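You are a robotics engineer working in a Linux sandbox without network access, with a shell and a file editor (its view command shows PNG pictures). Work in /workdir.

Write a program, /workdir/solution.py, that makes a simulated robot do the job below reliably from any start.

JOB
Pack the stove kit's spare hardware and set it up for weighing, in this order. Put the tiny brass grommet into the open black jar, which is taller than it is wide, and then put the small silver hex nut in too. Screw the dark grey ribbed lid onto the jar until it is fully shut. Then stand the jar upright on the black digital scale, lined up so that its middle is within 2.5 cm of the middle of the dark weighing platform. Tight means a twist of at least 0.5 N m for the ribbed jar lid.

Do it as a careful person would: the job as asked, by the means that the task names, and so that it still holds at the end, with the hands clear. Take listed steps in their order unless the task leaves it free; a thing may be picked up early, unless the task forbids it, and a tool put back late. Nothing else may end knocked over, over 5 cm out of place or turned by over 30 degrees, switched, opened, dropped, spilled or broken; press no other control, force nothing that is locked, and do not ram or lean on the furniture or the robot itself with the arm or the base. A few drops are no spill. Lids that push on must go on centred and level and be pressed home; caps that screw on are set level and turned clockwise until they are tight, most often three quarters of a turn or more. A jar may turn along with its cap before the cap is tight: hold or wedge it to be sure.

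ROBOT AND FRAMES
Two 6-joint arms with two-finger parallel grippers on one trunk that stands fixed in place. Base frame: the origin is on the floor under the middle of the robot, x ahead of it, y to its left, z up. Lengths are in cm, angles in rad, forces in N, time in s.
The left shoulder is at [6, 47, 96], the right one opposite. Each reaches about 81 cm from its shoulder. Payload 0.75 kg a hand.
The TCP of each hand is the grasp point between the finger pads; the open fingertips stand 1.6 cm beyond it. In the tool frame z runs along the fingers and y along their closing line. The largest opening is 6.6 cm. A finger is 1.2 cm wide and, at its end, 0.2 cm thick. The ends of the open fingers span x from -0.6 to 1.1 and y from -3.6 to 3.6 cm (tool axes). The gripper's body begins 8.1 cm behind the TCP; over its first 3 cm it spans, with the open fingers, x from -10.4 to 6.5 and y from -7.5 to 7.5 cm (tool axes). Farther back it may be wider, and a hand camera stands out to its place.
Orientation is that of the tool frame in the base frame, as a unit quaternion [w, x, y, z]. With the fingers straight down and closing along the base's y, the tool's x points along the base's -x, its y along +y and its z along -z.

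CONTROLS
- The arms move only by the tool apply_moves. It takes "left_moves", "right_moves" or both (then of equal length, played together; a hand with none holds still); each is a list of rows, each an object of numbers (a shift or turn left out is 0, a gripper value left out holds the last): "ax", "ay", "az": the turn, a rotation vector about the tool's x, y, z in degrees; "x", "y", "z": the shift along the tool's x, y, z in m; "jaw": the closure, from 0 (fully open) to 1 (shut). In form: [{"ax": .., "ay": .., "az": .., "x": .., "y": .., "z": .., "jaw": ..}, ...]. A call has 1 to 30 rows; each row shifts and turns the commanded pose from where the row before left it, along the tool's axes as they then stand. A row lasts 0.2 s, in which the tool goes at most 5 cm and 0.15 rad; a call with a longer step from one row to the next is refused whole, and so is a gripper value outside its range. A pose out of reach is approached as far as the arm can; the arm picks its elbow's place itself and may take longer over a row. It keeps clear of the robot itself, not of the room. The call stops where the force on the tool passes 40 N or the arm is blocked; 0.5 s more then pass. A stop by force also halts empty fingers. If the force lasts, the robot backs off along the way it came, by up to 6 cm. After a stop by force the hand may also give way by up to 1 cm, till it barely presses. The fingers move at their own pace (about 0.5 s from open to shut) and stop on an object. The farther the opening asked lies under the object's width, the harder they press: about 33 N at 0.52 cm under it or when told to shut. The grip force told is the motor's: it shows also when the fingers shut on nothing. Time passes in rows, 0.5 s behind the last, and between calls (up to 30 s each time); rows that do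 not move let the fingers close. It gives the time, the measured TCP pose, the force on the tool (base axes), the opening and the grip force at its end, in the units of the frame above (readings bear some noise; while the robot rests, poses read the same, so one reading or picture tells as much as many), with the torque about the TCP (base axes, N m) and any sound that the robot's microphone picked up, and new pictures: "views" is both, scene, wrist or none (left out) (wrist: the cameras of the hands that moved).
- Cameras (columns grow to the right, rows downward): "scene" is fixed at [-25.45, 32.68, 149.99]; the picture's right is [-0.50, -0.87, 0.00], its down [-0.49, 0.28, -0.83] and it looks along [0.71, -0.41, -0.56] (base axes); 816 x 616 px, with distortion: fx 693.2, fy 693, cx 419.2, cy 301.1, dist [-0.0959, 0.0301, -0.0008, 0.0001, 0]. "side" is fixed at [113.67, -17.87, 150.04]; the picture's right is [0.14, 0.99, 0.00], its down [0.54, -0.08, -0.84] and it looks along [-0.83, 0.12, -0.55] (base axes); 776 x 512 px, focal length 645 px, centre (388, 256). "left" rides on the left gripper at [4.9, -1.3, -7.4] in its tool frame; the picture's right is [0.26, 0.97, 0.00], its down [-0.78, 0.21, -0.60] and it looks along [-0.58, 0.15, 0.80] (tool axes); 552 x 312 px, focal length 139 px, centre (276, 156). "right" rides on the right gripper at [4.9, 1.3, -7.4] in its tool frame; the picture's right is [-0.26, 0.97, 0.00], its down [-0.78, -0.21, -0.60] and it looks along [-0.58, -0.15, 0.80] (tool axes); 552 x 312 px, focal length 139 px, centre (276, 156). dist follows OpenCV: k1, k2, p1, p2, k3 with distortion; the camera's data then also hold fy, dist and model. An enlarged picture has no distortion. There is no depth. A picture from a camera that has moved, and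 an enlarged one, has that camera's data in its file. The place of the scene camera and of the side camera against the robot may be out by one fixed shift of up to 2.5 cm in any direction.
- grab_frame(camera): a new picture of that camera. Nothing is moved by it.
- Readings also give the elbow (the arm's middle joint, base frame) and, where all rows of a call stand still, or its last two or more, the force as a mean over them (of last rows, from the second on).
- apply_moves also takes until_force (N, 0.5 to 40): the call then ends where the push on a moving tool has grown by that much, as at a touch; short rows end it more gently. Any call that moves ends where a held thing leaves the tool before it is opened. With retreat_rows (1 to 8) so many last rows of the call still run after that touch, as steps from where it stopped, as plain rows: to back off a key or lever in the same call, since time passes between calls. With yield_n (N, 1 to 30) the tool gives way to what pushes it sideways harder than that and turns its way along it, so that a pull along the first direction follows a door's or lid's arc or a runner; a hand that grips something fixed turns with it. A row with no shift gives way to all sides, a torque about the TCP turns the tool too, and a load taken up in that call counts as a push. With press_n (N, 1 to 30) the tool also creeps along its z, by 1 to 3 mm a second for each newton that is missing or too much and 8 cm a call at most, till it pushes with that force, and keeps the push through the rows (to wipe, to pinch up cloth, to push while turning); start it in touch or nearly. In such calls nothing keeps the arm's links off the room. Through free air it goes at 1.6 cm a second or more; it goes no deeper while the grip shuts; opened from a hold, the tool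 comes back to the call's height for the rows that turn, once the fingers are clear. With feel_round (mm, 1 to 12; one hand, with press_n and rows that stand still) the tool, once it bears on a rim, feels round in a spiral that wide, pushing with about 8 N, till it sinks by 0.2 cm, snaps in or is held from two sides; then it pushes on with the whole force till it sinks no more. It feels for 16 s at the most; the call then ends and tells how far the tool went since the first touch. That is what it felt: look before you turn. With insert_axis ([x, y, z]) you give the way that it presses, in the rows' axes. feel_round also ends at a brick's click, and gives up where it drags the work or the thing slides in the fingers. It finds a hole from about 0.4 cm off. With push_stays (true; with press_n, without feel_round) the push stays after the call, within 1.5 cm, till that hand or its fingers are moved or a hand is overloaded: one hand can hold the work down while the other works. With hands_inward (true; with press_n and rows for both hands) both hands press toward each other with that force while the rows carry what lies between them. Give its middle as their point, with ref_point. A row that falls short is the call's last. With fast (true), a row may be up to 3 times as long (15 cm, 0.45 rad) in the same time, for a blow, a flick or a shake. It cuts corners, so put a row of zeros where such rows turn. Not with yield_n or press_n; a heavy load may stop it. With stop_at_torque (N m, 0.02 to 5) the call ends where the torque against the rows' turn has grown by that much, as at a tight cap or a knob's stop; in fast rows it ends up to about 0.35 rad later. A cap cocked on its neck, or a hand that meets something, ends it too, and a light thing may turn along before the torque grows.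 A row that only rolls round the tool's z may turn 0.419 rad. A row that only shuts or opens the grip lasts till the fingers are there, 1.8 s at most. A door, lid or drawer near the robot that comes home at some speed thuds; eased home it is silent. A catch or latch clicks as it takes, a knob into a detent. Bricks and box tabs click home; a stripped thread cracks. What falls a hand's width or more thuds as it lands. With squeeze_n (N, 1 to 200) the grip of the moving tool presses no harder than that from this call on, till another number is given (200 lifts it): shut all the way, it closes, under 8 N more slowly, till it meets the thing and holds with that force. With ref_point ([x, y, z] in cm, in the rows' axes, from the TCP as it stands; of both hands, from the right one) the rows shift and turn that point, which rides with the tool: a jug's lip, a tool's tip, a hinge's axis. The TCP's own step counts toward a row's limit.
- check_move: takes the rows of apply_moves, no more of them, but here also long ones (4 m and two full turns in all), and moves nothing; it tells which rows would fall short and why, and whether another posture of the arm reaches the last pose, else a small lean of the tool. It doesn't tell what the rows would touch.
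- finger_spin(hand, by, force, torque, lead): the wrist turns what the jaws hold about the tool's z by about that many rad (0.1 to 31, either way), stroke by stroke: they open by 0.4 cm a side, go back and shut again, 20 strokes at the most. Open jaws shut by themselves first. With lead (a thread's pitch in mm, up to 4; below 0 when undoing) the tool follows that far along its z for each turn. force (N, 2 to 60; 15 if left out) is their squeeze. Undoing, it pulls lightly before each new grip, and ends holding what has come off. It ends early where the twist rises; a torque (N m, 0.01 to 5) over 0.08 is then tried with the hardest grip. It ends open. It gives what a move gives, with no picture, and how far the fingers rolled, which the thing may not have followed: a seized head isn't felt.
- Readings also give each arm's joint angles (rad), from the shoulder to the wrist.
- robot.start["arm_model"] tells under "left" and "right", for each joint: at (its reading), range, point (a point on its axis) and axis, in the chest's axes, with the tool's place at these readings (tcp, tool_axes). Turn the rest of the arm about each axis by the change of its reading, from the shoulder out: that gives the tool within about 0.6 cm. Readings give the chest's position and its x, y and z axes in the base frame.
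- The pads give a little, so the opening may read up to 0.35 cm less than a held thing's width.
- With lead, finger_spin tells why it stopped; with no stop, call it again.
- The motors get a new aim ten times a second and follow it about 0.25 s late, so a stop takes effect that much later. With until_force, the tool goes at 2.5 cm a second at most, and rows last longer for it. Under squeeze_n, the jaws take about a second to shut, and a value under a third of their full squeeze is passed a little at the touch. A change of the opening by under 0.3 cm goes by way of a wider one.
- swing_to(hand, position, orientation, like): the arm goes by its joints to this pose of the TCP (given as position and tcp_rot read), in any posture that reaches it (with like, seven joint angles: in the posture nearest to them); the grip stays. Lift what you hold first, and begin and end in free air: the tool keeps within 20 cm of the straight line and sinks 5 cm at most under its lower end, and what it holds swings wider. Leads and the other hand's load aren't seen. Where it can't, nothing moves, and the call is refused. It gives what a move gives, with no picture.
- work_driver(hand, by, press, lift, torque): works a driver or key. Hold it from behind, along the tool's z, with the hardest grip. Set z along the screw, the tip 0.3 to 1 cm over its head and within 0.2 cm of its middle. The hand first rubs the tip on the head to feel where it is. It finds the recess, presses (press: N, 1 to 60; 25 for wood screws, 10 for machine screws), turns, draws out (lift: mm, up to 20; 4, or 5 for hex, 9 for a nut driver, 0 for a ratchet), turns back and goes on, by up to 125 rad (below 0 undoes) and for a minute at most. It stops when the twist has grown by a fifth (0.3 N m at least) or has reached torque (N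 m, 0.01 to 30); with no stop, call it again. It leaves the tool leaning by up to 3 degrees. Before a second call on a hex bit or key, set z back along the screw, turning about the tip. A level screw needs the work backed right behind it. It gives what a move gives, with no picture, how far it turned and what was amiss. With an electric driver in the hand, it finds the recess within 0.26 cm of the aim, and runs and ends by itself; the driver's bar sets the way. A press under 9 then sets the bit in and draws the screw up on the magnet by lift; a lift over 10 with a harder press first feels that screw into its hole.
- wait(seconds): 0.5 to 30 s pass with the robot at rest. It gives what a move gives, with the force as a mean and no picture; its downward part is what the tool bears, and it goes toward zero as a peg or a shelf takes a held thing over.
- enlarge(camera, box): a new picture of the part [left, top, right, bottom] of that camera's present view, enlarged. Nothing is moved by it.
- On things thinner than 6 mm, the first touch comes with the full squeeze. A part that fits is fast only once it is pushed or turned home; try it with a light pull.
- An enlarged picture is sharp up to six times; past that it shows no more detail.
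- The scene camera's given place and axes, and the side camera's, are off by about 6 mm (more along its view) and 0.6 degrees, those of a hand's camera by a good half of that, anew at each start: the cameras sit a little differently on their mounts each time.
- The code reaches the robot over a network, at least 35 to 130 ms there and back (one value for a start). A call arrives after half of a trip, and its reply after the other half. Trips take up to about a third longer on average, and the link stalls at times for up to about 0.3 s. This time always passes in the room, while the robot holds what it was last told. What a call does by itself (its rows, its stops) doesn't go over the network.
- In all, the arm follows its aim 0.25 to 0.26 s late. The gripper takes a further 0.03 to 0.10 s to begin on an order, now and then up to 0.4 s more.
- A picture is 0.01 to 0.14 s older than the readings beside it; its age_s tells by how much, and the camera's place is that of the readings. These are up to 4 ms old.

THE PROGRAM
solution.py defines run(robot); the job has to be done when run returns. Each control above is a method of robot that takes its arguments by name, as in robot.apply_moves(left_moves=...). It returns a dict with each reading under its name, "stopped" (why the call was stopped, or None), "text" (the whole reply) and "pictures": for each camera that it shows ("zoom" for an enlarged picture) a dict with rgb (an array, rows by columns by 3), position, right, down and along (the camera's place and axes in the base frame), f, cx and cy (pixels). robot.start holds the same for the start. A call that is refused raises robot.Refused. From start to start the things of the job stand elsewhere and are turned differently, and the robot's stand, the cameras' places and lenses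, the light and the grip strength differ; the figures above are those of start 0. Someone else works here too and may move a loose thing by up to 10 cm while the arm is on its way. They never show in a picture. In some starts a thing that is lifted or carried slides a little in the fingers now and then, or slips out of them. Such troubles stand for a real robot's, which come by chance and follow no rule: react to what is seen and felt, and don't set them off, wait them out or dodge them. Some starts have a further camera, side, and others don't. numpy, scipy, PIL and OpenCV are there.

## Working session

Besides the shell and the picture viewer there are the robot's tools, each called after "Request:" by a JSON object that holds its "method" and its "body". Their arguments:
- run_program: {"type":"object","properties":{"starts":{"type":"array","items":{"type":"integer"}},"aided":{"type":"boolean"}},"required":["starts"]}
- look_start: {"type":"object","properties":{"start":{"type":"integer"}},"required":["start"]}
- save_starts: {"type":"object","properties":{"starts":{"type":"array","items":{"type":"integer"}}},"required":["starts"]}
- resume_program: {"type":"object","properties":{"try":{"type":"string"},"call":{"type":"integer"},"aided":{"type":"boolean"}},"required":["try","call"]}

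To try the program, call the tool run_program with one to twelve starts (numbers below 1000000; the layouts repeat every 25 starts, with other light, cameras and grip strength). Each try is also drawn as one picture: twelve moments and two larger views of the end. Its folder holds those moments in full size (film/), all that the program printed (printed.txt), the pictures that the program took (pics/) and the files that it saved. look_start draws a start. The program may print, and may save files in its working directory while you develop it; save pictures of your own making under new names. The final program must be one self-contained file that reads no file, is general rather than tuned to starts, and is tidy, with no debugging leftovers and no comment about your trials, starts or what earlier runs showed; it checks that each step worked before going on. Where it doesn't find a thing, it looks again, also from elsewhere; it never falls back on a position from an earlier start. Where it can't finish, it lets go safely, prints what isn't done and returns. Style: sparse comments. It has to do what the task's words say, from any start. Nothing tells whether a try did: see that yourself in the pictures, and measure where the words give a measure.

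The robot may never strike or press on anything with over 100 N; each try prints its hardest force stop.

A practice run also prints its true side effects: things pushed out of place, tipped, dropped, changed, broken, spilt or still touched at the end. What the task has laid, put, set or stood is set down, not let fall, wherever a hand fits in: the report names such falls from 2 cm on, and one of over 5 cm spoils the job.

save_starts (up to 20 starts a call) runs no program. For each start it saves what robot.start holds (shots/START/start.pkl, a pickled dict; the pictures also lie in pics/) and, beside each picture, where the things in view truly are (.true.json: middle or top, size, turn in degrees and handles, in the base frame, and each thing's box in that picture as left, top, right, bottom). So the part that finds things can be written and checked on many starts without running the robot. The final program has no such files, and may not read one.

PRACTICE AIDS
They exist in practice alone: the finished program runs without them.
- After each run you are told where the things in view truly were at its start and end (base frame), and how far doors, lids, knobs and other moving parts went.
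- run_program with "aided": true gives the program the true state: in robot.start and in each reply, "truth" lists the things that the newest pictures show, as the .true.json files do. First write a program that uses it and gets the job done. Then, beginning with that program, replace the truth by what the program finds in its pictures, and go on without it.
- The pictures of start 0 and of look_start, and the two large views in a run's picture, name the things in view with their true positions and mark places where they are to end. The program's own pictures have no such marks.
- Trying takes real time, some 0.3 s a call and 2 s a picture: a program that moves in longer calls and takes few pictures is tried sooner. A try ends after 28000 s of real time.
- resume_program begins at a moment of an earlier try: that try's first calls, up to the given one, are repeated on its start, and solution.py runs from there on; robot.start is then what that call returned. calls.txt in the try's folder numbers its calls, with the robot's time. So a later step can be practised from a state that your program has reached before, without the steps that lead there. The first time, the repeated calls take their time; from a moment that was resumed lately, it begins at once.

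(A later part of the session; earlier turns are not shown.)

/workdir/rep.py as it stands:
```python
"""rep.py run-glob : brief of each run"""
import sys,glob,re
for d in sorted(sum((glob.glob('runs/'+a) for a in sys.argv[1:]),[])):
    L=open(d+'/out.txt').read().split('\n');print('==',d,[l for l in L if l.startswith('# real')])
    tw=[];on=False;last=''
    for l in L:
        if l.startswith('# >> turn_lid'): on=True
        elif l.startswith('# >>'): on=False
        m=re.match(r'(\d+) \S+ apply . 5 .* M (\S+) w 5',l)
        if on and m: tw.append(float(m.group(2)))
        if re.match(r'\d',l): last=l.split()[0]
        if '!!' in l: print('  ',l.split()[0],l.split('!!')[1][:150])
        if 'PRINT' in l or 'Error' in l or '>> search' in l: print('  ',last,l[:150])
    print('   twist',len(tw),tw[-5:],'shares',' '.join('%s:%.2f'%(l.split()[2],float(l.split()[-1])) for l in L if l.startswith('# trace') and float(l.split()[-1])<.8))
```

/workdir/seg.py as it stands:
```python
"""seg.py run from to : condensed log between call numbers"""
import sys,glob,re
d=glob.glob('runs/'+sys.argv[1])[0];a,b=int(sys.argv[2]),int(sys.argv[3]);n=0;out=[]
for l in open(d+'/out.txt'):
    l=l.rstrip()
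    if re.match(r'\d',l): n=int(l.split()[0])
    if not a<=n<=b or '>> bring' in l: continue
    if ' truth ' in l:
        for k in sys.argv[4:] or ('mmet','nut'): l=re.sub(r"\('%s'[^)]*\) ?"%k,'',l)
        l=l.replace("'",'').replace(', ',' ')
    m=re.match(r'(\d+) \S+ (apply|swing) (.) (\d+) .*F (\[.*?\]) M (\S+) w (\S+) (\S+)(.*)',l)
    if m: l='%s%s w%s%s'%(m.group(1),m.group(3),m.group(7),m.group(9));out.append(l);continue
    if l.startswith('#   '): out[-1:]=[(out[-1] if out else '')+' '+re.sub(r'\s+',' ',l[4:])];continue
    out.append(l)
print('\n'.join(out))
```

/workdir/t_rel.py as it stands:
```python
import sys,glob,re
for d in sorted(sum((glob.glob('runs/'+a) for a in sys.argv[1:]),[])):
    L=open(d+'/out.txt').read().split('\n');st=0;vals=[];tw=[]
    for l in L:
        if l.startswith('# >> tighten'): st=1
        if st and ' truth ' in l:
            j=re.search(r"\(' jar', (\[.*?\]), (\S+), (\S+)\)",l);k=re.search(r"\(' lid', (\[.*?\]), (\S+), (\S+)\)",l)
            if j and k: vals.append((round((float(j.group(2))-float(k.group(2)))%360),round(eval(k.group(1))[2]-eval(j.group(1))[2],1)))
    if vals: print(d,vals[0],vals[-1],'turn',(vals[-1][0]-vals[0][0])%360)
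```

Request:
{"method": "run_program", "body": {"starts": [1,12,26,37,51,62,40,43,48,54], "aided": true}}

```text
start 1: the program ran to its end; ended at 366 s after 223 calls; force stops 0; side effects: none; picture: runs/021_start1/film.png
truly, at the start (base frame, cm): brass grommet middle [37.1, 25.9, 86.4], turned -154.0 degrees; black parts jar middle [33.3, 11.6, 89.8], turned 14.0 degrees; nut middle [26.0, 7.6, 86.4], turned 92.0 degrees; scale platform top [62.2, 19.0, 87.8], turned -90.0 degrees; shallow black cup middle [52.8, 36.6, 87.1], turned -90.0 degrees; aluminium heat sheet middle [59.4, 43.0, 86.1], turned -90.0 degrees; aluminium pot middle [61.1, 36.3, 89.1], turned -90.0 degrees; scale power button middle [54.2, 23.3, 87.6], slid to -0.0 (shut 0.0, open 0.2); small mesh pot stand middle [63.9, 46.8, 88.0], turned -62.0 degrees; thermometer probe middle [75.6, 32.2, 98.1], turned -90.0 degrees; scale tare button middle [54.2, 14.7, 87.6], slid to -0.0 (shut 0.0, open 0.2); black digital scale middle [60.0, 19.0, 86.9], turned -90.0 degrees; clear water bottle middle [75.2, 32.9, 95.8], turned -90.0 degrees; sponge middle [54.0, -26.5, 87.6]; ribbed jar lid middle [43.0, 8.0, 86.8], turned -90.0 degrees; flat brown burner middle [71.5, 53.5, 86.7], turned -30.0 degrees
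truly, at the end (base frame, cm): brass grommet middle [37.7, 16.2, 86.8], turned -179.0 degrees; black parts jar middle [36.0, 16.8, 89.8], turned 30.0 degrees; nut middle [36.4, 16.0, 87.1], turned -12.0 degrees; scale platform top [62.2, 19.0, 87.8], turned -90.0 degrees; ribbed jar lid middle [36.0, 16.8, 93.1], turned 20.0 degrees; scale tare button middle [54.2, 14.7, 87.6], slid to -0.0 (shut 0.0, open 0.2); scale power button middle [54.2, 23.3, 87.6], slid to -0.0 (shut 0.0, open 0.2); black digital scale middle [60.0, 19.0, 86.9], turned -90.0 degrees; teaspoon middle [50.5, -10.0, 86.7], turned -87.0 degrees; enamel mug middle [60.0, -7.0, 90.0], turned -120.0 degrees; white bottle cap middle [64.0, 5.5, 86.7], turned -90.0 degrees; shallow black cup middle [52.8, 36.6, 87.1], turned -90.0 degrees; aluminium pot middle [61.1, 36.3, 89.1], turned -90.0 degrees; aluminium heat sheet middle [59.4, 43.0, 86.1], turned -90.0 degrees; thermometer power button middle [74.7, 1.5, 88.8], slid to -0.0 (shut 0.0, open 0.2); sponge middle [54.0, -26.5, 87.6]
truly, parts that move: scale power button slides from 0 (shut) to 2 (open) mm: -0 at the start, -0 to -0 on the way, -0 at the end; scale tare button slides from 0 (shut) to 2 (open) mm: -0 at the start, -0 to -0 on the way, -0 at the end; thermometer power button slides from 0 (shut) to 2 (open) mm: -0 at the start, -0 to -0 on the way, -0 at the end; thermometer unit button slides from 0 (shut) to 2 (open) mm: -0 at the start, -0 to -0 on the way, -0 at the end
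Trouble: the left arm was stopped (stopped in row 1 (right hand): the held thing left the tool; the commanded pose is now the measured one).
Trouble: the right arm can't reach [ 30.6  -6.  103.1].
Trouble: the right arm can't reach [ 30.6  -6.  103.1].
Trouble: the right arm can't reach [ 30.6  -6.  103.1].
Trouble: the right arm can't reach [ 30.6  -6.  103.1].
Trouble: the right arm can't reach [ 30.6  -6.  103.1].
Trouble: the right arm can't reach [ 30.6  -6.  103.1].
Trouble: the right arm can't reach [ 30.6  -6.  103.1].
Trouble: the right arm can't reach [ 30.6  -6.  103.1].
Trouble: the right arm can't reach [ 30.6  -6.  103.1].
Trouble: the right arm can't reach [ 30.6  -6.  103.1].
Trouble: the right arm can't reach [ 30.6  -6.  103.1].
Trouble: the right arm can't reach [ 30.6  -6.  103.1].
Trouble: the right arm can't reach [ 30.6  -6.  103.1].
Trouble: the right arm can't reach [ 30.6  -6.  103.1].
Trouble: the right arm can't reach [ 30.6  -6.  103.1].
Not done: screwing the lid tight; standing the jar on the scale.

start 12: the program ran to its end; ended at 510 s after 334 calls; force stops 1, the hardest at 40 N; side effects: rivet jar tipped; scale was pushed out of place; weighing dish was pushed out of place; rivet jar/cap is still touched; picture: runs/021_start12/film.png
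truly, at the start (base frame, cm): brass grommet middle [36.1, 37.6, 86.4], turned -47.0 degrees; black parts jar middle [32.3, 16.9, 89.8], turned 93.0 degrees; nut middle [28.2, 11.3, 86.4], turned 171.0 degrees; scale platform top [62.2, 14.0, 87.8], turned -90.0 degrees; shallow black cup middle [52.8, 31.6, 87.1], turned -90.0 degrees; aluminium heat sheet middle [59.4, 38.0, 86.1], turned -90.0 degrees; aluminium pot middle [61.1, 31.3, 89.1], turned -90.0 degrees; scale power button middle [54.2, 18.3, 87.6], slid to -0.0 (shut 0.0, open 0.2); sponge middle [54.0, -31.5, 87.6]; small mesh pot stand middle [63.9, 41.8, 88.0], turned -62.0 degrees; scale tare button middle [54.2, 9.7, 87.6], slid to -0.0 (shut 0.0, open 0.2)
truly, at the end (base frame, cm): brass grommet middle [22.5, 38.3, 108.4], turned 77.0 degrees; black parts jar middle [23.6, 37.5, 110.0], turned 39.0 degrees; nut middle [23.6, 37.3, 107.9], turned 150.0 degrees; scale platform top [72.2, 14.2, 87.8], turned -93.0 degrees; ribbed jar lid middle [26.3, 36.0, 108.7], turned 78.0 degrees; shallow black cup middle [52.8, 31.6, 87.1], turned -90.0 degrees; sponge middle [54.0, -31.5, 87.6]; teaspoon middle [50.5, -15.0, 86.7], turned -87.0 degrees; aluminium heat sheet middle [59.4, 38.0, 86.1], turned -90.0 degrees; aluminium pot middle [61.1, 31.3, 89.1], turned -90.0 degrees; small mesh pot stand middle [63.9, 41.8, 88.0], turned -62.0 degrees
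truly, parts that move: scale power button slides from 0 (shut) to 2 (open) mm: -0 at the start, -0 to -0 on the way, -0 at the end; scale tare button slides from 0 (shut) to 2 (open) mm: -0 at the start, -0 to -0 on the way, -0 at the end; thermometer power button slides from 0 (shut) to 2 (open) mm: -0 at the start, -0 to -0 on the way, -0 at the end; thermometer unit button slides from 0 (shut) to 2 (open) mm: -0 at the start, -0 to -0 on the way, -0 at the end
Trouble: the left arm was stopped (stopped in row 5 (left hand): the held thing left the tool; the commanded pose is now the measured one).
Trouble: the platform isn't under the jar.
Trouble: the left arm was stopped (stopped in row 4 (left hand): the force on the tool passed its limit at 40 N (the readings are from after the stop); the commanded pose is now the measured one).
Trouble: the closed jar doesn't come to rest.
Trouble: the closed jar doesn't come to rest.
Trouble: the scale wasn't found.
Trouble: the closed jar doesn't come to rest.
Trouble: the closed jar doesn't come to rest.
Trouble: the closed jar doesn't come to rest.
Not done: standing the jar on the scale.

start 26: the program ran to its end; ended at 380 s after 240 calls; force stops 0; side effects: none; picture: runs/021_start26/film.png
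truly, at the start (base frame, cm): brass grommet middle [37.1, 25.9, 86.4], turned -154.0 degrees; black parts jar middle [33.3, 11.6, 89.8], turned 14.0 degrees; nut middle [26.0, 7.6, 86.4], turned 92.0 degrees; scale platform top [62.2, 19.0, 87.8], turned -90.0 degrees; ribbed jar lid middle [43.0, 8.0, 86.8], turned -90.0 degrees; scale power button middle [54.2, 23.3, 87.6], slid to -0.0 (shut 0.0, open 0.2); shallow black cup middle [52.8, 36.6, 87.1], turned -90.0 degrees; scale tare button middle [54.2, 14.7, 87.6], slid to -0.0 (shut 0.0, open 0.2); aluminium pot middle [61.1, 36.3, 89.1], turned -90.0 degrees; black digital scale middle [60.0, 19.0, 86.9], turned -90.0 degrees; aluminium heat sheet middle [59.4, 43.0, 86.1], turned -90.0 degrees; sponge middle [54.0, -26.5, 87.6]; small mesh pot stand middle [63.9, 46.8, 88.0], turned -62.0 degrees; thermometer probe middle [75.6, 32.2, 98.1], turned -90.0 degrees
truly, at the end (base frame, cm): brass grommet middle [60.9, 18.5, 88.6], turned 108.0 degrees; black parts jar middle [62.2, 19.1, 91.6], turned 35.0 degrees; nut middle [62.5, 19.3, 88.6], turned 50.0 degrees; scale platform top [62.2, 19.0, 87.8], turned -90.0 degrees; shallow black cup middle [52.8, 36.6, 87.1], turned -90.0 degrees; sponge middle [54.0, -26.5, 87.6]; scale power button middle [54.2, 23.3, 87.6], slid to -0.0 (shut 0.0, open 0.2); aluminium heat sheet middle [59.4, 43.0, 86.1], turned -90.0 degrees; aluminium pot middle [61.1, 36.3, 89.1], turned -90.0 degrees; teaspoon middle [50.5, -10.0, 86.7], turned -87.0 degrees; scale tare button middle [54.2, 14.7, 87.6], slid to -0.0 (shut 0.0, open 0.2); ribbed jar lid middle [62.2, 19.1, 94.9], turned 27.0 degrees
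truly, parts that move: scale power button slides from 0 (shut) to 2 (open) mm: -0 at the start, -0 to -0 on the way, -0 at the end; scale tare button slides from 0 (shut) to 2 (open) mm: -0 at the start, -0 to -0 on the way, -0 at the end; thermometer power button slides from 0 (shut) to 2 (open) mm: -0 at the start, -0 to -0 on the way, -0 at the end; thermometer unit button slides from 0 (shut) to 2 (open) mm: -0 at the start, -0 to -0 on the way, -0 at the end; kit bin lid turns from 0 (shut) to 110 (open) degrees: -0 at the start, -0 to -0 on the way, -0 at the end
The job is done.

start 37: the program ran to its end; ended at 378 s after 241 calls; force stops 0; side effects: none; picture: runs/021_start37/film.png
truly, at the start (base frame, cm): brass grommet middle [36.1, 37.6, 86.4], turned -47.0 degrees; black parts jar middle [32.3, 16.9, 89.8], turned 93.0 degrees; nut middle [28.2, 11.3, 86.4], turned 171.0 degrees; scale platform top [62.2, 14.0, 87.8], turned -90.0 degrees; shallow black cup middle [52.8, 31.6, 87.1], turned -90.0 degrees; scale power button middle [54.2, 18.3, 87.6], slid to -0.0 (shut 0.0, open 0.2); ribbed jar lid middle [43.0, 3.0, 86.8], turned -90.0 degrees; aluminium pot middle [61.1, 31.3, 89.1], turned -90.0 degrees; sponge middle [54.0, -31.5, 87.6]; aluminium heat sheet middle [59.4, 38.0, 86.1], turned -90.0 degrees; scale tare button middle [54.2, 9.7, 87.6], slid to -0.0 (shut 0.0, open 0.2); black digital scale middle [60.0, 14.0, 86.9], turned -90.0 degrees; small mesh pot stand middle [63.9, 41.8, 88.0], turned -62.0 degrees
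truly, at the end (base frame, cm): brass grommet middle [62.2, 13.8, 88.6], turned -71.0 degrees; black parts jar middle [62.1, 13.7, 91.6], turned 103.0 degrees; nut middle [63.1, 13.0, 89.0], turned -133.0 degrees; scale platform top [62.2, 14.0, 87.8], turned -90.0 degrees; shallow black cup middle [52.8, 31.6, 87.1], turned -90.0 degrees; sponge middle [54.0, -31.5, 87.6]; teaspoon middle [50.5, -15.0, 86.7], turned -87.0 degrees; scale power button middle [54.2, 18.3, 87.6], slid to -0.0 (shut 0.0, open 0.2); aluminium heat sheet middle [59.4, 38.0, 86.1], turned -90.0 degrees; aluminium pot middle [61.1, 31.3, 89.1], turned -90.0 degrees; small mesh pot stand middle [63.9, 41.8, 88.0], turned -62.0 degrees; scale tare button middle [54.2, 9.7, 87.6], slid to -0.0 (shut 0.0, open 0.2); ribbed jar lid middle [62.1, 13.7, 94.9], turned 16.0 degrees
truly, parts that move: scale power button slides from 0 (shut) to 2 (open) mm: -0 at the start, -0 to -0 on the way, -0 at the end; scale tare button slides from 0 (shut) to 2 (open) mm: -0 at the start, -0 to -0 on the way, -0 at the end; thermometer power button slides from 0 (shut) to 2 (open) mm: -0 at the start, -0 to -0 on the way, -0 at the end; thermometer unit button slides from 0 (shut) to 2 (open) mm: -0 at the start, -0 to -0 on the way, -0 at the end; kit bin lid turns from 0 (shut) to 110 (open) degrees: -0 at the start, -0 to -0 on the way, -0 at the end
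The job is done.

start 51: the program ran to its end; ended at 350 s after 231 calls; force stops 0; side effects: none; picture: runs/021_start51/film.png
truly, at the start (base frame, cm): brass grommet middle [37.1, 25.9, 86.4], turned -154.0 degrees; black parts jar middle [33.3, 11.6, 89.8], turned 14.0 degrees; nut middle [26.0, 7.6, 86.4], turned 92.0 degrees; scale platform top [62.2, 19.0, 87.8], turned -90.0 degrees; ribbed jar lid middle [43.0, 8.0, 86.8], turned -90.0 degrees; scale power button middle [54.2, 23.3, 87.6], slid to -0.0 (shut 0.0, open 0.2); shallow black cup middle [52.8, 36.6, 87.1], turned -90.0 degrees; scale tare button middle [54.2, 14.7, 87.6], slid to -0.0 (shut 0.0, open 0.2); aluminium pot middle [61.1, 36.3, 89.1], turned -90.0 degrees; black digital scale middle [60.0, 19.0, 86.9], turned -90.0 degrees; aluminium heat sheet middle [59.4, 43.0, 86.1], turned -90.0 degrees; sponge middle [54.0, -26.5, 87.6]; small mesh pot stand middle [63.9, 46.8, 88.0], turned -62.0 degrees
truly, at the end (base frame, cm): brass grommet middle [32.5, 11.9, 86.8], turned 100.0 degrees; black parts jar middle [32.9, 11.7, 89.8], turned 10.0 degrees; nut middle [32.8, 11.8, 87.5], turned -10.0 degrees; scale platform top [62.2, 19.0, 87.8], turned -90.0 degrees; ribbed jar lid middle [32.9, 11.7, 93.1], turned 9.0 degrees; scale tare button middle [54.2, 14.7, 87.6], slid to -0.0 (shut 0.0, open 0.2); scale power button middle [54.2, 23.3, 87.6], slid to -0.0 (shut 0.0, open 0.2); black digital scale middle [60.0, 19.0, 86.9], turned -90.0 degrees; teaspoon middle [50.5, -10.0, 86.7], turned -87.0 degrees; white bottle cap middle [64.0, 5.5, 86.7], turned -90.0 degrees; enamel mug middle [60.0, -7.0, 90.0], turned -120.0 degrees; shallow black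 cup middle [52.8, 36.6, 87.1], turned -90.0 degrees; aluminium pot middle [61.1, 36.3, 89.1], turned -90.0 degrees; aluminium heat sheet middle [59.4, 43.0, 86.1], turned -90.0 degrees; thermometer power button middle [74.7, 1.5, 88.8], slid to -0.0 (shut 0.0, open 0.2); sponge middle [54.0, -26.5, 87.6]
truly, parts that move: scale power button slides from 0 (shut) to 2 (open) mm: -0 at the start, -0 to -0 on the way, -0 at the end; scale tare button slides from 0 (shut) to 2 (open) mm: -0 at the start, -0 to -0 on the way, -0 at the end; thermometer power button slides from 0 (shut) to 2 (open) mm: -0 at the start, -0 to -0 on the way, -0 at the end; thermometer unit button slides from 0 (shut) to 2 (open) mm: -0 at the start, -0 to -0 on the way, -0 at the end
Trouble: the left arm was stopped (stopped in row 15 (left hand): the held thing left the tool; the commanded pose is now the measured one).
Trouble: the nut lies on the bench.
Trouble: the left arm was stopped (out of reach).
Trouble: the right arm can't reach [ 30.4  -5.8 103.2].
Trouble: the right arm can't reach [ 30.4  -5.8 103.2].
Trouble: the right arm can't reach [ 30.4  -5.8 103.2].
Trouble: the right arm can't reach [ 30.4  -5.8 103.2].
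Trouble: the right arm can't reach [ 30.4  -5.8 103.2].
Trouble: the right arm can't reach [ 30.4  -5.8 103.2].
Trouble: the right arm can't reach [ 30.4  -5.8 103.2].
Trouble: the right arm can't reach [ 30.4  -5.8 103.2].
Trouble: the right arm can't reach [ 30.4  -5.8 103.2].
Trouble: the right arm can't reach [ 30.4  -5.8 103.2].
Trouble: the right arm can't reach [ 30.4  -5.8 103.2].
Trouble: the right arm can't reach [ 30.4  -5.8 103.2].
Trouble: the right arm can't reach [ 30.4  -5.8 103.2].
Trouble: the right arm can't reach [ 30.4  -5.8 103.2].
Trouble: the right arm can't reach [ 30.4  -5.8 103.2].
Not done: screwing the lid tight; standing the jar on the scale.

start 62: the program ran to its end; ended at 425 s after 266 calls; force stops 0; side effects: none; picture: runs/021_start62/film.png
truly, at the start (base frame, cm): brass grommet middle [36.1, 37.6, 86.4], turned -47.0 degrees; black parts jar middle [32.3, 16.9, 89.8], turned 93.0 degrees; nut middle [28.2, 11.3, 86.4], turned 171.0 degrees; scale platform top [62.2, 14.0, 87.8], turned -90.0 degrees; shallow black cup middle [52.8, 31.6, 87.1], turned -90.0 degrees; aluminium heat sheet middle [59.4, 38.0, 86.1], turned -90.0 degrees; aluminium pot middle [61.1, 31.3, 89.1], turned -90.0 degrees; scale power button middle [54.2, 18.3, 87.6], slid to -0.0 (shut 0.0, open 0.2); small mesh pot stand middle [63.9, 41.8, 88.0], turned -62.0 degrees; sponge middle [54.0, -31.5, 87.6]; scale tare button middle [54.2, 9.7, 87.6], slid to -0.0 (shut 0.0, open 0.2); thermometer probe middle [75.6, 27.2, 98.1], turned -90.0 degrees; black digital scale middle [60.0, 14.0, 86.9], turned -90.0 degrees; ribbed jar lid middle [43.0, 3.0, 86.8], turned -90.0 degrees; clear water bottle middle [75.2, 27.9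, 95.8], turned -90.0 degrees
truly, at the end (base frame, cm): brass grommet middle [62.7, 14.5, 88.6], turned -71.0 degrees; black parts jar middle [62.1, 14.6, 91.6], turned 102.0 degrees; nut middle [61.2, 15.1, 88.6], turned -68.0 degrees; scale platform top [62.2, 14.0, 87.8], turned -90.0 degrees; shallow black cup middle [52.8, 31.6, 87.1], turned -90.0 degrees; sponge middle [54.0, -31.5, 87.6]; teaspoon middle [50.5, -15.0, 86.7], turned -87.0 degrees; scale power button middle [54.2, 18.3, 87.6], slid to -0.0 (shut 0.0, open 0.2); aluminium heat sheet middle [59.4, 38.0, 86.1], turned -90.0 degrees; aluminium pot middle [61.1, 31.3, 89.1], turned -90.0 degrees; small mesh pot stand middle [63.9, 41.8, 88.0], turned -62.0 degrees; ribbed jar lid middle [62.1, 14.6, 94.9], turned 18.0 degrees; scale tare button middle [54.2, 9.7, 87.6], slid to -0.0 (shut 0.0, open 0.2)
truly, parts that move: scale power button slides from 0 (shut) to 2 (open) mm: -0 at the start, -0 to -0 on the way, -0 at the end; scale tare button slides from 0 (shut) to 2 (open) mm: -0 at the start, -0 to -0 on the way, -0 at the end; thermometer power button slides from 0 (shut) to 2 (open) mm: -0 at the start, -0 to -0 on the way, -0 at the end; thermometer unit button slides from 0 (shut) to 2 (open) mm: -0 at the start, -0 to -0 on the way, -0 at the end; kit bin lid turns from 0 (shut) to 110 (open) degrees: -0 at the start, -0 to -0 on the way, -0 at the end
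The job is done.

start 40: the program ran to its end; ended at 393 s after 257 calls; force stops 0; side effects: none; picture: runs/021_start40/film.png
truly, at the start (base frame, cm): brass grommet middle [27.6, -11.9, 86.4], turned -42.0 degrees; black parts jar middle [41.7, -10.6, 89.8], turned -172.0 degrees; nut middle [25.3, -16.0, 86.4], turned -51.0 degrees; scale platform top [62.2, -16.0, 87.8], turned -90.0 degrees; lighter trigger middle [51.7, 54.0, 88.1], slid to -0.0 (shut 0.0, open 0.3); ribbed jar lid middle [43.0, -27.0, 86.8], turned -90.0 degrees; green long lighter middle [51.9, 51.3, 87.0], turned -86.0 degrees; stopwatch start button middle [61.7, 54.1, 87.8], slid to -0.0 (shut 0.0, open 0.2); stopwatch reset button middle [62.2, 56.5, 87.8], slid to -0.0 (shut 0.0, open 0.2); square mesh trivet middle [59.5, 34.5, 86.1], turned -82.0 degrees; teaspoon middle [50.5, -45.0, 86.7], turned -87.0 degrees; grey stopwatch middle [63.5, 55.0, 86.8], turned -102.0 degrees; aluminium pot lid middle [64.5, 45.5, 87.0], turned -90.0 degrees; scale tare button middle [54.2, -20.3, 87.6], slid to -0.0 (shut 0.0, open 0.2); enamel mug middle [60.0, -42.0, 90.0], turned -120.0 degrees; scale power button middle [54.2, -11.7, 87.6], slid to -0.0 (shut 0.0, open 0.2)
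truly, at the end (base frame, cm): brass grommet middle [61.5, -16.4, 88.6], turned -75.0 degrees; black parts jar middle [62.0, -16.2, 91.6], turned 169.0 degrees; nut middle [63.2, -16.1, 88.6], turned -76.0 degrees; scale platform top [62.2, -16.0, 87.8], turned -90.0 degrees; teaspoon middle [50.5, -45.0, 86.7], turned -87.0 degrees; lighter trigger middle [51.7, 54.0, 88.1], slid to -0.0 (shut 0.0, open 0.3); scale tare button middle [54.2, -20.3, 87.6], slid to -0.0 (shut 0.0, open 0.2); green long lighter middle [51.9, 51.3, 87.0], turned -86.0 degrees; enamel mug middle [60.0, -42.0, 90.0], turned -120.0 degrees; square mesh trivet middle [59.5, 34.5, 86.1], turned -82.0 degrees; scale power button middle [54.2, -11.7, 87.6], slid to -0.0 (shut 0.0, open 0.2); ribbed jar lid middle [62.0, -16.2, 94.9], turned 8.0 degrees; sponge middle [54.0, -61.5, 87.6]; white bottle cap middle [64.0, -29.5, 86.7], turned -90.0 degrees
truly, parts that move: lighter trigger slides from 0 (shut) to 3 (open) mm: -0 at the start, -0 to -0 on the way, -0 at the end; stopwatch start button slides from 0 (shut) to 2 (open) mm: -0 at the start, -0 to -0 on the way, -0 at the end; stopwatch reset button slides from 0 (shut) to 2 (open) mm: -0 at the start, -0 to -0 on the way, -0 at the end; scale tare button slides from 0 (shut) to 2 (open) mm: -0 at the start, -0 to -0 on the way, -0 at the end; scale power button slides from 0 (shut) to 2 (open) mm: -0 at the start, -0 to -0 on the way, -0 at the end; thermometer power button slides from 0 (shut) to 2 (open) mm: -0 at the start, -0 to -0 on the way, -0 at the end; thermometer unit button slides from 0 (shut) to 2 (open) mm: -0 at the start, -0 to -0 on the way, -0 at the end; kit bin lid turns from 0 (shut) to 110 (open) degrees: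 -0 at the start, -0 to -0 on the way, -0 at the end
The job is done.

start 43: the program ran to its end; ended at 405 s after 253 calls; force stops 0; side effects: none; picture: runs/021_start43/film.png
truly, at the start (base frame, cm): brass grommet middle [38.3, 39.8, 86.4], turned -1.0 degrees; black parts jar middle [32.6, 18.6, 89.8], turned -20.0 degrees; nut middle [38.5, 14.4, 86.4], turned -93.0 degrees; scale platform top [62.2, 14.0, 87.8], turned -90.0 degrees; shallow black cup middle [52.8, 31.6, 87.1], turned -90.0 degrees; aluminium heat sheet middle [59.4, 38.0, 86.1], turned -90.0 degrees; sponge middle [54.0, -31.5, 87.6]; aluminium pot middle [61.1, 31.3, 89.1], turned -90.0 degrees; small mesh pot stand middle [63.9, 41.8, 88.0], turned -62.0 degrees; scale power button middle [54.2, 18.3, 87.6], slid to -0.0 (shut 0.0, open 0.2)
truly, at the end (base frame, cm): brass grommet middle [61.8, 14.5, 88.6], turned -29.0 degrees; black parts jar middle [62.0, 14.5, 91.6], turned -7.0 degrees; nut middle [62.8, 13.4, 89.0], turned 100.0 degrees; scale platform top [62.2, 14.0, 87.8], turned -90.0 degrees; shallow black cup middle [52.8, 31.6, 87.1], turned -90.0 degrees; sponge middle [54.0, -31.5, 87.6]; teaspoon middle [50.5, -15.0, 86.7], turned -87.0 degrees; aluminium heat sheet middle [59.4, 38.0, 86.1], turned -90.0 degrees; scale power button middle [54.2, 18.3, 87.6], slid to -0.0 (shut 0.0, open 0.2); aluminium pot middle [61.1, 31.3, 89.1], turned -90.0 degrees; small mesh pot stand middle [63.9, 41.8, 88.0], turned -62.0 degrees
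truly, parts that move: scale power button slides from 0 (shut) to 2 (open) mm: -0 at the start, -0 to -0 on the way, -0 at the end; scale tare button slides from 0 (shut) to 2 (open) mm: -0 at the start, -0 to -0 on the way, -0 at the end; thermometer power button slides from 0 (shut) to 2 (open) mm: -0 at the start, -0 to -0 on the way, -0 at the end; thermometer unit button slides from 0 (shut) to 2 (open) mm: -0 at the start, -0 to -0 on the way, -0 at the end; kit bin lid turns from 0 (shut) to 110 (open) degrees: -0 at the start, -0 to -0 on the way, -0 at the end
The job is done.

start 48: the program ran to its end; ended at 428 s after 259 calls; force stops 0; side effects: none; picture: runs/021_start48/film.png
truly, at the start (base frame, cm): brass grommet middle [44.2, 11.1, 86.4], turned 126.0 degrees; black parts jar middle [43.0, 19.0, 89.8], turned -71.0 degrees; nut middle [35.0, 13.5, 86.4], turned 101.0 degrees; scale platform top [62.2, 14.0, 87.8], turned -90.0 degrees; shallow black cup middle [52.8, 31.6, 87.1], turned -90.0 degrees; scale power button middle [54.2, 18.3, 87.6], slid to -0.0 (shut 0.0, open 0.2); ribbed jar lid middle [43.0, 3.0, 86.8], turned -90.0 degrees; scale tare button middle [54.2, 9.7, 87.6], slid to -0.0 (shut 0.0, open 0.2); aluminium pot middle [61.1, 31.3, 89.1], turned -90.0 degrees; aluminium heat sheet middle [59.4, 38.0, 86.1], turned -90.0 degrees; black digital scale middle [60.0, 14.0, 86.9], turned -90.0 degrees; sponge middle [54.0, -31.5, 87.6]; small mesh pot stand middle [63.9, 41.8, 88.0], turned -62.0 degrees; thermometer probe middle [75.6, 27.2, 98.1], turned -90.0 degrees
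truly, at the end (base frame, cm): brass grommet middle [62.0, 14.2, 88.6], turned 2.0 degrees; black parts jar middle [62.2, 14.2, 91.6], turned -64.0 degrees; nut middle [62.0, 14.3, 89.3], turned 75.0 degrees; scale platform top [62.2, 14.0, 87.8], turned -90.0 degrees; sponge middle [54.0, -31.5, 87.6]; shallow black cup middle [52.8, 31.6, 87.1], turned -90.0 degrees; teaspoon middle [50.5, -15.0, 86.7], turned -87.0 degrees; scale power button middle [54.2, 18.3, 87.6], slid to -0.0 (shut 0.0, open 0.2); aluminium heat sheet middle [59.4, 38.0, 86.1], turned -90.0 degrees; aluminium pot middle [61.1, 31.3, 89.1], turned -90.0 degrees; small mesh pot stand middle [63.9, 41.8, 88.0], turned -62.0 degrees; scale tare button middle [54.2, 9.7, 87.6], slid to -0.0 (shut 0.0, open 0.2); ribbed jar lid middle [62.2, 14.2, 94.9], turned 31.0 degrees
truly, parts that move: scale power button slides from 0 (shut) to 2 (open) mm: -0 at the start, -0 to -0 on the way, -0 at the end; scale tare button slides from 0 (shut) to 2 (open) mm: -0 at the start, -0 to -0 on the way, -0 at the end; thermometer power button slides from 0 (shut) to 2 (open) mm: -0 at the start, -0 to -0 on the way, -0 at the end; thermometer unit button slides from 0 (shut) to 2 (open) mm: -0 at the start, -0 to -0 on the way, -0 at the end; kit bin lid turns from 0 (shut) to 110 (open) degrees: -0 at the start, -0 to -0 on the way, -0 at the end
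The job is done.

start 54: the program ran to its end; ended at 394 s after 244 calls; force stops 0; side effects: none; picture: runs/021_start54/film.png
truly, at the start (base frame, cm): brass grommet middle [33.3, 20.8, 86.4], turned -69.0 degrees; black parts jar middle [31.0, 14.6, 89.8], turned -125.0 degrees; nut middle [29.9, 8.3, 86.4], turned -58.0 degrees; scale platform top [62.2, 14.0, 87.8], turned -90.0 degrees; shallow black cup middle [52.8, 31.6, 87.1], turned -90.0 degrees; scale power button middle [54.2, 18.3, 87.6], slid to -0.0 (shut 0.0, open 0.2); aluminium pot middle [61.1, 31.3, 89.1], turned -90.0 degrees; aluminium heat sheet middle [59.4, 38.0, 86.1], turned -90.0 degrees; scale tare button middle [54.2, 9.7, 87.6], slid to -0.0 (shut 0.0, open 0.2); ribbed jar lid middle [43.0, 3.0, 86.8], turned -90.0 degrees; sponge middle [54.0, -31.5, 87.6]; small mesh pot stand middle [63.9, 41.8, 88.0], turned -62.0 degrees; black digital scale middle [60.0, 14.0, 86.9], turned -90.0 degrees; thermometer probe middle [75.6, 27.2, 98.1], turned -90.0 degrees
truly, at the end (base frame, cm): brass grommet middle [61.3, 14.4, 88.6], turned 9.0 degrees; black parts jar middle [62.5, 14.2, 91.6], turned -105.0 degrees; nut middle [62.2, 14.2, 89.0], turned -158.0 degrees; scale platform top [62.2, 14.0, 87.8], turned -90.0 degrees; sponge middle [54.0, -31.5, 87.6]; shallow black cup middle [52.8, 31.6, 87.1], turned -90.0 degrees; teaspoon middle [50.5, -15.0, 86.7], turned -87.0 degrees; scale power button middle [54.2, 18.3, 87.6], slid to -0.0 (shut 0.0, open 0.2); aluminium heat sheet middle [59.4, 38.0, 86.1], turned -90.0 degrees; aluminium pot middle [61.1, 31.3, 89.1], turned -90.0 degrees; small mesh pot stand middle [63.9, 41.8, 88.0],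 turned -62.0 degrees
truly, parts that move: scale power button slides from 0 (shut) to 2 (open) mm: -0 at the start, -0 to -0 on the way, -0 at the end; scale tare button slides from 0 (shut) to 2 (open) mm: -0 at the start, -0 to -0 on the way, -0 at the end; thermometer power button slides from 0 (shut) to 2 (open) mm: -0 at the start, -0 to -0 on the way, -0 at the end; thermometer unit button slides from 0 (shut) to 2 (open) mm: -0 at the start, -0 to -0 on the way, -0 at the end; kit bin lid turns from 0 (shut) to 110 (open) degrees: -0 at the start, -0 to -0 on the way, -0 at the end
The job is done.
```

```bash
cd /workdir && python3 rep.py '021*' | grep -v "can't reach" | cut -c1-230; python3 t_rel.py '021*'; python3 seg.py 021_start1 205 230 | cut -c1-220 | uniq | head -50
```

```text
== runs/021_start1 ['# real 592.945']
   217  stopped in row 1 (right hand): the held thing left the tool; the commanded pose is now the measured one
   218 # PRINT Trouble: the left arm was stopped (stopped in row 1 (right hand): the held thing left the tool; the commanded pose is now the measured one).
   223 # PRINT Not done: screwing the lid tight; standing the jar on the scale.
   twist 32 [0.54, 0.79, 0.43, 0.47, 0.14] shares 160:0.60 160:0.79
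== runs/021_start12 ['# real 857.157']
   59  stopped in row 5 (left hand): the held thing left the tool; the commanded pose is now the measured one
   60 # PRINT Trouble: the left arm was stopped (stopped in row 5 (left hand): the held thing left the tool; the commanded pose is now the measured one).
   262 # PRINT Trouble: the platform isn't under the jar.
   268  stops so far: 1, the hardest at 40 N stopped in row 4 (left hand): the force on the tool passed its limit at 40 N (the readings are from after the st
   269  stops so far: 1, the hardest at 40 N
   269 # PRINT Trouble: the left arm was stopped (stopped in row 4 (left hand): the force on the tool passed its limit at 40 N (the readings are from after t
   270  stops so far: 1, the hardest at 40 N
   271  stops so far: 1, the hardest at 40 N
   272  stops so far: 1, the hardest at 40 N
   273  stops so far: 1, the hardest at 40 N
   274  stops so far: 1, the hardest at 40 N
   275  stops so far: 1, the hardest at 40 N
   276  stops so far: 1, the hardest at 40 N
   277  stops so far: 1, the hardest at 40 N
   278  stops so far: 1, the hardest at 40 N
   279  stops so far: 1, the hardest at 40 N
   280  stops so far: 1, the hardest at 40 N
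   280 # PRINT Trouble: the closed jar doesn't come to rest.
   281  stops so far: 1, the hardest at 40 N
   282  stops so far: 1, the hardest at 40 N
   283  stops so far: 1, the hardest at 40 N
   284  stops so far: 1, the hardest at 40 N
   285  stops so far: 1, the hardest at 40 N
   286  stops so far: 1, the hardest at 40 N
   287  stops so far: 1, the hardest at 40 N
   288  stops so far: 1, the hardest at 40 N
   289  stops so far: 1, the hardest at 40 N
   289 # PRINT Trouble: the closed jar doesn't come to rest.
   290  stops so far: 1, the hardest at 40 N
   291  stops so far: 1, the hardest at 40 N
   293  stops so far: 1, the hardest at 40 N
   295  stops so far: 1, the hardest at 40 N
   297  stops so far: 1, the hardest at 40 N
   299  stops so far: 1, the hardest at 40 N
   301  stops so far: 1, the hardest at 40 N
   302  stops so far: 1, the hardest at 40 N
   304  stops so far: 1, the hardest at 40 N
   306  stops so far: 1, the hardest at 40 N
   307 # PRINT Trouble: the scale wasn't found.
   308  stops so far: 1, the hardest at 40 N
   309  stops so far: 1, the hardest at 40 N
   310  stops so far: 1, the hardest at 40 N
   311  stops so far: 1, the hardest at 40 N
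   312  stops so far: 1, the hardest at 40 N
   313  stops so far: 1, the hardest at 40 N
   314  stops so far: 1, the hardest at 40 N
   315  stops so far: 1, the hardest at 40 N
   315 # PRINT Trouble: the closed jar doesn't come to rest.
   316  stops so far: 1, the hardest at 40 N
   317  stops so far: 1, the hardest at 40 N
   318  stops so far: 1, the hardest at 40 N
   319  stops so far: 1, the hardest at 40 N
   320  stops so far: 1, the hardest at 40 N
   321  stops so far: 1, the hardest at 40 N
   322  stops so far: 1, the hardest at 40 N
   323  stops so far: 1, the hardest at 40 N
   323 # PRINT Trouble: the closed jar doesn't come to rest.
   324  stops so far: 1, the hardest at 40 N
   325  stops so far: 1, the hardest at 40 N
   326  stops so far: 1, the hardest at 40 N
   327  stops so far: 1, the hardest at 40 N
   328  stops so far: 1, the hardest at 40 N
   329  stops so far: 1, the hardest at 40 N
   330  stops so far: 1, the hardest at 40 N
   331  stops so far: 1, the hardest at 40 N
   331 # PRINT Trouble: the closed jar doesn't come to rest.
   332  stops so far: 1, the hardest at 40 N
   333  stops so far: 1, the hardest at 40 N
   334  stops so far: 1, the hardest at 40 N
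   334 # PRINT Not done: standing the jar on the scale.
   twist 31 [0.21, 0.36, 0.49, 0.77, 0.9] shares 66:0.68 70:0.69 76:0.74 183:0.66 252:0.76 256:0.79
== runs/021_start26 ['# real 598.103']
   240 # PRINT The job is done.
   twist 29 [0.11, 0.09, 0.29, 0.59, 0.86] shares 158:0.62 214:0.78 221:0.76 225:0.73 237:0.68
== runs/021_start37 ['# real 625.005']
   241 # PRINT The job is done.
   twist 31 [0.26, 0.51, 0.44, 0.77, 1.08] shares 154:0.59 214:0.76 221:0.76 226:0.74 238:0.70
== runs/021_start40 ['# real 626.588']
   257 # PRINT The job is done.
   twist 29 [0.04, -0.01, 0.2, 0.53, 0.81] shares 147:0.78 156:0.79 162:0.54 162:0.76 234:0.72 239:0.61 254:0.51
== runs/021_start43 ['# real 674.91']
   253 # PRINT The job is done.
   twist 29 [0.12, 0.04, 0.27, 0.57, 0.91] shares 167:0.62 230:0.76 234:0.74 250:0.56
== runs/021_start48 ['# real 679.696']
   259 # PRINT The job is done.
   twist 29 [0.12, 0.08, 0.27, 0.55, 0.82] shares 174:0.60 239:0.65 243:0.59 256:0.69
== runs/021_start51 ['# real 555.939']
   91  heard: thud stopped in row 15 (left hand): the held thing left the tool; the commanded pose is now the measured one
   92 # PRINT Trouble: the left arm was stopped (stopped in row 15 (left hand): the held thing left the tool; the commanded pose is now the measured one).
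   94 # >> search nut
   96 # PRINT Trouble: the nut lies on the bench.
   226  left hand out of reach, approached as far as the arm can: row 1 (row 1: the arm can't take that pose from this posture; short by 0.0 cm and 0.052 rad
   227 # PRINT Trouble: the left arm was stopped (out of reach).
   231 # PRINT Not done: screwing the lid tight; standing the jar on the scale.
   twist 29 [0.08, 0.01, 0.27, 0.55, 0.83] shares 179:0.59
== runs/021_start54 ['# real 607.887']
   244 # PRINT The job is done.
   twist 30 [0.08, 0.21, 0.49, 0.81, 1.02] shares 158:0.60 158:0.77 224:0.76 228:0.74 241:0.63
== runs/021_start62 ['# real 696.642']
   266 # PRINT The job is done.
   twist 30 [0.05, 0.25, 0.23, 0.6, 0.82] shares 179:0.65 249:0.75 263:0.64
runs/021_start1 (110, 3.6) (110, 3.5) turn 0
runs/021_start12 (182, 3.6) (321, -1.3) turn 139
runs/021_start26 (107, 3.6) (8, 3.3) turn 261
runs/021_start37 (182, 3.6) (87, 3.3) turn 265
runs/021_start40 (260, 3.6) (161, 3.3) turn 261
runs/021_start43 (68, 3.6) (329, 3.3) turn 261
runs/021_start48 (7, 3.6) (265, 3.3) turn 258
runs/021_start51 (102, 3.6) (102, 3.6) turn 0
runs/021_start54 (327, 3.6) (232, 3.3) turn 265
runs/021_start62 (184, 3.6) (84, 3.3) turn 260
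205l w6.28 miss [-0.08 0.01 -0.11] 0.004 h 8.81 q5 1.349 settled [-0.08 0.01 -0.11] 0.004
206l w5.53
207l w5.53 miss [-0.06 0.04 -0.35] 0.007 h 8.752 q5 1.346
208l w5.53 miss [-0.1 0.02 -0.32] 0.013 h 8.723 q5 1.344
209l w5.53 miss [-0.07 0.05 -0.32] 0.038 h 8.723 q5 1.344
210l w5.53 miss [-0.16 0.02 -0.32] 0.052 h 8.723 q5 1.342
211l w5.53 miss [-0.44 -0.33 -0.3 ] 0.03 h 8.696 q5 1.342
212l w6.32
213l w6.32 miss [ 0.01 -0.1 0.15] 0.003 h 8.55 q5 1.34 settled [ 0.01 -0.1 0.15] 0.003
214l w5.45
215l w5.45 miss [-0.25 -0.34 -0.12] 0.037 h 8.519 q5 1.344
216l w5.45 miss [-0.67 -0.72 -0.15] 0.023 h 8.549 q5 1.347
217l w6.58 !! stopped in row 1 (right hand): the held thing left the tool; the commanded pose is now the measured one
218l w6.58
# PRINT Trouble: the left arm was stopped (stopped in row 1 (right hand): the held thing left the tool; the commanded pose is now the measured one).
# >> recover
219l w6.58 miss [ 0.03 -0.04 0.05] 0.003 h 12.953 q5 1.485
220r w0.61
221r w0.61 miss [-0.19 0.25 -0.27] 0.008 h 13.267 q5 -0.208
# >> tighten
# PRINT Trouble: the right arm can't reach [ 30.6  -6.  103.1].
# >> recover
222r w1.19
# >> tighten
# PRINT Trouble: the right arm can't reach [ 30.6  -6.  103.1].
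# >> recover
# >> tighten
# PRINT Trouble: the right arm can't reach [ 30.6  -6.  103.1].
# >> recover
# >> tighten
# PRINT Trouble: the right arm can't reach [ 30.6  -6.  103.1].
# >> recover
# >> tighten
# PRINT Trouble: the right arm can't reach [ 30.6  -6.  103.1].
# >> recover
# >> tighten
# PRINT Trouble: the right arm can't reach [ 30.6  -6.  103.1].
# >> recover
# >> tighten
# PRINT Trouble: the right arm can't reach [ 30.6  -6.  103.1].
# >> recover
# >> stand_clear
223l w6.58 miss [ 0.09 -0.03 -0.04] 0.006 h 24.036 q5 1.74
# PRINT Trouble: the right arm can't reach [ 30.6  -6.  103.1].
# >> recover
# >> stand_clear
# PRINT Trouble: the right arm can't reach [ 30.6  -6.  103.1].
# >> recover
# >> stand_clear
# PRINT Trouble: the right arm can't reach [ 30.6  -6.  103.1].
```

```bash
cd /workdir && python3 seg.py 021_start51 215 235 | cut -c1-420 | uniq | head -30; python3 seg.py 021_start12 225 290 | cut -c1-220
```

```text
215l w5.5 miss [-0.02 0.1 -0.17] 0.007 h 8.569 q5 1.332
216l w5.5 miss [-0.04 0.06 -0.17] 0.005 h 8.569 q5 1.333
217l w5.5 miss [-0.04 0.06 -0.17] 0.004 h 8.569 q5 1.333
218l w5.5 miss [-0. 0.02 -0.11] 0.007 h 8.511 q5 1.333
219l w6.3
220l w6.3 miss [ 0.09 0.06 -0.1 ] 0.005 h 8.803 q5 1.344 settled [ 0.09 0.06 -0.1 ] 0.005
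221l w5.49
222l w5.49 miss [ 0.03 0.12 -0.2 ] 0.009 h 8.6 q5 1.33
223l w5.49 miss [ 0.03 0.12 -0.2 ] 0.017 h 8.6 q5 1.33
224l w5.49 miss [ 0.03 0.12 -0.2 ] 0.034 h 8.6 q5 1.33
225l w5.49 miss [-0. 0.08 -0.14] 0.052 h 8.542 q5 1.328
226l w6.63 !! left hand out of reach, approached as far as the arm can: row 1 (row 1: the arm can't take that pose from this posture; short by 0.0 cm and 0.052 rad)
227l w6.62
# PRINT Trouble: the left arm was stopped (out of reach).
# >> recover
228l w6.63 miss [0.1 0.02 0.09] 0.003 h 12.913 q5 1.464
229r w6.63
230r w6.63 miss [-0.35 0.19 1. ] 0.027 h 11.995 q5 -0.202
# >> tighten
# PRINT Trouble: the right arm can't reach [ 30.4  -5.8 103.2].
# >> recover
# >> tighten
# PRINT Trouble: the right arm can't reach [ 30.4  -5.8 103.2].
# >> recover
# >> tighten
# PRINT Trouble: the right arm can't reach [ 30.4  -5.8 103.2].
# >> recover
# >> tighten
# PRINT Trouble: the right arm can't reach [ 30.4  -5.8 103.2].
# >> recover
225l w6.31
226l w6.31 miss [ 0.02 0.02 -0.15] 0.005 h 8.851 q5 1.222 settled [ 0.02 0.02 -0.15] 0.005
227l w5.49
228l w5.49 miss [-0.04 0.08 -0.29] 0.006 h 8.689 q5 1.218
229l w5.49 miss [-0.04 0.08 -0.29] 0.018 h 8.689 q5 1.218
230l w5.49 miss [-0.07 0.11 -0.29] 0.025 h 8.69 q5 1.216
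231l w5.49 miss [-0.04 0.13 -0.29] 0.036 h 8.69 q5 1.216
232l w5.49 miss [-0.02 0.1 -0.23] 0.049 h 8.633 q5 1.215
233l w6.25
234l w6.26 miss [-0.03 0.07 0.13] 0.001 h 8.568 q5 1.218 settled [-0.03 0.07 0.13] 0.001
235l w5.45
236l w5.45 miss [-0.04 0.07 -0.11] 0.064 h 8.512 q5 1.215
237l w6.6
238l w6.6 miss [-0.03 -0.06 0.17] 0.003 h 11.725 q5 1.316
# >> leave_jar right [ 0.49 -0.42  1.85  0.01  1.74  0.1 ]
239r w6.62
240r w6.62 miss [ 0.08 -0.06 -0.29] 0.006 h 6.715 q5 -0.363
241r w6.62 miss [-0.07 0.07 -0.33] 0.004 h 16.697 q5 -0.656
242r w6.62
# >> lid_is_level left 1.180
243l w6.6 miss [-0.05 -0.09 0.09] 0.002 h 11.806 q5 1.316
244 truth ( jar [32.4 16.7 89.8] 82.0 0) ( lid [32.4 16.7 93.1] -2.0 0)
# trace 245 [ 0.071  0.005 -0.086] 0.852
# trace 245 [ 0.007 -0.028 -0.037  0.001  0.002] 0.965
# CHECKPOINT 5 call 245 time 362.0
# >> weigh
# >> look_at_scale left
246l w6.6 miss [0.05 0.04 0.05] 0.004 h 12.947 q5 1.356
247l w6.6 miss [-0.04 0.12 0.05] 0.005 h 16.746 q5 1.295
248 truth ( jar [32.4 16.7 89.8] 82.0 0) ( lid [32.4 16.7 93.1] -2.0 0)
# scale True [62.   14.6  87.94] 0.028
# >> pick left closed jar
249l w6.6
250l w6.6 miss [ 0.05 -0.08 0.08] 0.004 h 12.727 q5 0.752
251 truth ( jar [32.4 16.7 89.8] 82.0 0) ( lid [32.4 16.7 93.1] -2.0 0)
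# cand closed jar [32.  16.8] 0.87 [54. 33.] 0.49
# trace 252 [ 0.457 -0.312 -0.155] 0.759
253l w6.6
254l w6.6 miss [ 0.05 -0.06 -0.02] 0.004 h 10.522 q5 0.675 settled [ 0.05 -0.06 -0.02] 0.004
# >> confirm left closed jar
255 truth ( jar [32.4 16.7 89.8] 82.0 0) ( lid [32.4 16.7 93.1] -2.0 0)
# trace 256 [ 0.012 -0.107 -0.068] 0.787
# >> take left closed jar [32.05 16.96 91.94] R(yaw -0.86 tilt 0.46)
257l w6.6 miss [ 0.01 0.21 -0.13] 0.007 h 5.934 q5 0.518
258l w6.6 settled [-0.05 0.06 -0.09] 0.007
259l w5.38
260l w5.38 miss [0.06 0.01 0.08] 0.004 h 6.922 q5 0.55
# >> carry left [47.01 14.17 87.94] [62.   14.6  87.94]
261l w5.41 miss [ 0.24 0.45 -0.18] 0.008 h 9.098 q5 1.094
262 truth ( jar [60.5 14.7 91.3] 102.0 29) ( lid [61.9 13.9 94.2] 26.0 29)
# clear False
# PRINT Trouble: the platform isn't under the jar.
# >> recover
# >> carry left [32.46 16.49 86.14]
263l w5.37 miss [ 0.02 -0.1 0.05] 0.003 h 8.87 q5 0.621
# >> set_down left [32.46 16.49 86.14]
264l w5.37 miss [-0.42 0.53 -1.61] 0.048 h 8.33 q5 0.541
265l w5.37
266l w5.37
267l w5.37 settled [-0.42 0.52 -1.55] 0.049
# >> lower left [32.46 16.49 86.14] 0.400
268l w5.36 !! stops so far: 1, the hardest at 40 N stopped in row 4 (left hand): the force on the tool passed its limit at 40 N (the readings are from after the stop); the commanded pose is now the measured one
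269l w5.36 !! stops so far: 1, the hardest at 40 N
# PRINT Trouble: the left arm was stopped (stopped in row 4 (left hand): the force on the tool passed its limit at 40 N (the readings are from after the stop); the commanded pose is now the measured one).
# >> recover
# >> carry left [32.46 16.49 86.14]
270l w5.36 !! stops so far: 1, the hardest at 40 N miss [ 0.21 -0.23 0.21] 0.009 h 8.09 q5 0.604
# >> set_down left [32.46 16.49 86.14]
271l w5.36 !! stops so far: 1, the hardest at 40 N miss [ 0.31 -0.24 0.95] 0.029 h 5.764 q5 0.552
272l w5.36 !! stops so far: 1, the hardest at 40 N
273l w5.36 !! stops so far: 1, the hardest at 40 N
274l w5.36 !! stops so far: 1, the hardest at 40 N settled [ 0.18 -0.13 0.17] 0.009
# >> lower left [32.46 16.49 86.14] 0.400
275l w5.36 !! stops so far: 1, the hardest at 40 N miss [ 0.06 -0.1 0.57] 0.013 h 5.744 q5 0.529
276l w5.36 !! stops so far: 1, the hardest at 40 N miss [-0.01 -0.07 0.54] 0.012 h 5.474 q5 0.52
277l w5.36 !! stops so far: 1, the hardest at 40 N miss [ 0.12 -0.21 0.47] 0.015 h 5.246 q5 0.515
278l w5.36 !! stops so far: 1, the hardest at 40 N miss [-0.02 -0.1 0.43] 0.009 h 4.981 q5 0.494
279l w5.36 !! stops so far: 1, the hardest at 40 N miss [ 0. -0.2 0.5] 0.012 h 4.61 q5 0.489
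280l w5.36 !! stops so far: 1, the hardest at 40 N miss [ 0.05 -0.18 0.56] 0.014 h 4.258 q5 0.478
# PRINT Trouble: the closed jar doesn't come to rest.
# >> recover
# >> carry left [32.46 16.49 86.14]
281l w5.36 !! stops so far: 1, the hardest at 40 N miss [-0.13 -0.05 0.11] 0.006 h 7.005 q5 0.564
# >> set_down left [32.46 16.49 86.14]
282l w5.36 !! stops so far: 1, the hardest at 40 N miss [ 0.17 -0.19 0.69] 0.018 h 6.031 q5 0.548
283l w5.36 !! stops so far: 1, the hardest at 40 N settled [-0.19 -0.02 0.04] 0.008
# >> lower left [32.46 16.49 86.14] 0.400
284l w5.36 !! stops so far: 1, the hardest at 40 N miss [ 0.23 -0.39 0.74] 0.024 h 5.577 q5 0.538
285l w5.36 !! stops so far: 1, the hardest at 40 N miss [ 0.2 -0.31 0.57] 0.017 h 5.448 q5 0.524
286l w5.36 !! stops so far: 1, the hardest at 40 N miss [ 0.23 -0.35 0.68] 0.02 h 5.038 q5 0.515
287l w5.36 !! stops so far: 1, the hardest at 40 N miss [ 0.16 -0.42 0.67] 0.022 h 4.743 q5 0.506
288l w5.36 !! stops so far: 1, the hardest at 40 N miss [ 0.1 -0.34 0.67] 0.019 h 4.444 q5 0.492
289l w5.36 !! stops so far: 1, the hardest at 40 N miss [ 0.03 -0.28 0.54] 0.015 h 4.272 q5 0.478
# PRINT Trouble: the closed jar doesn't come to rest.
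# >> weigh
# >> look_at_scale left
290l w5.36 !! stops so far: 1, the hardest at 40 N miss [ 0.1 -0.22 -0.12] 0.002 h 13.116 q5 0.768
```

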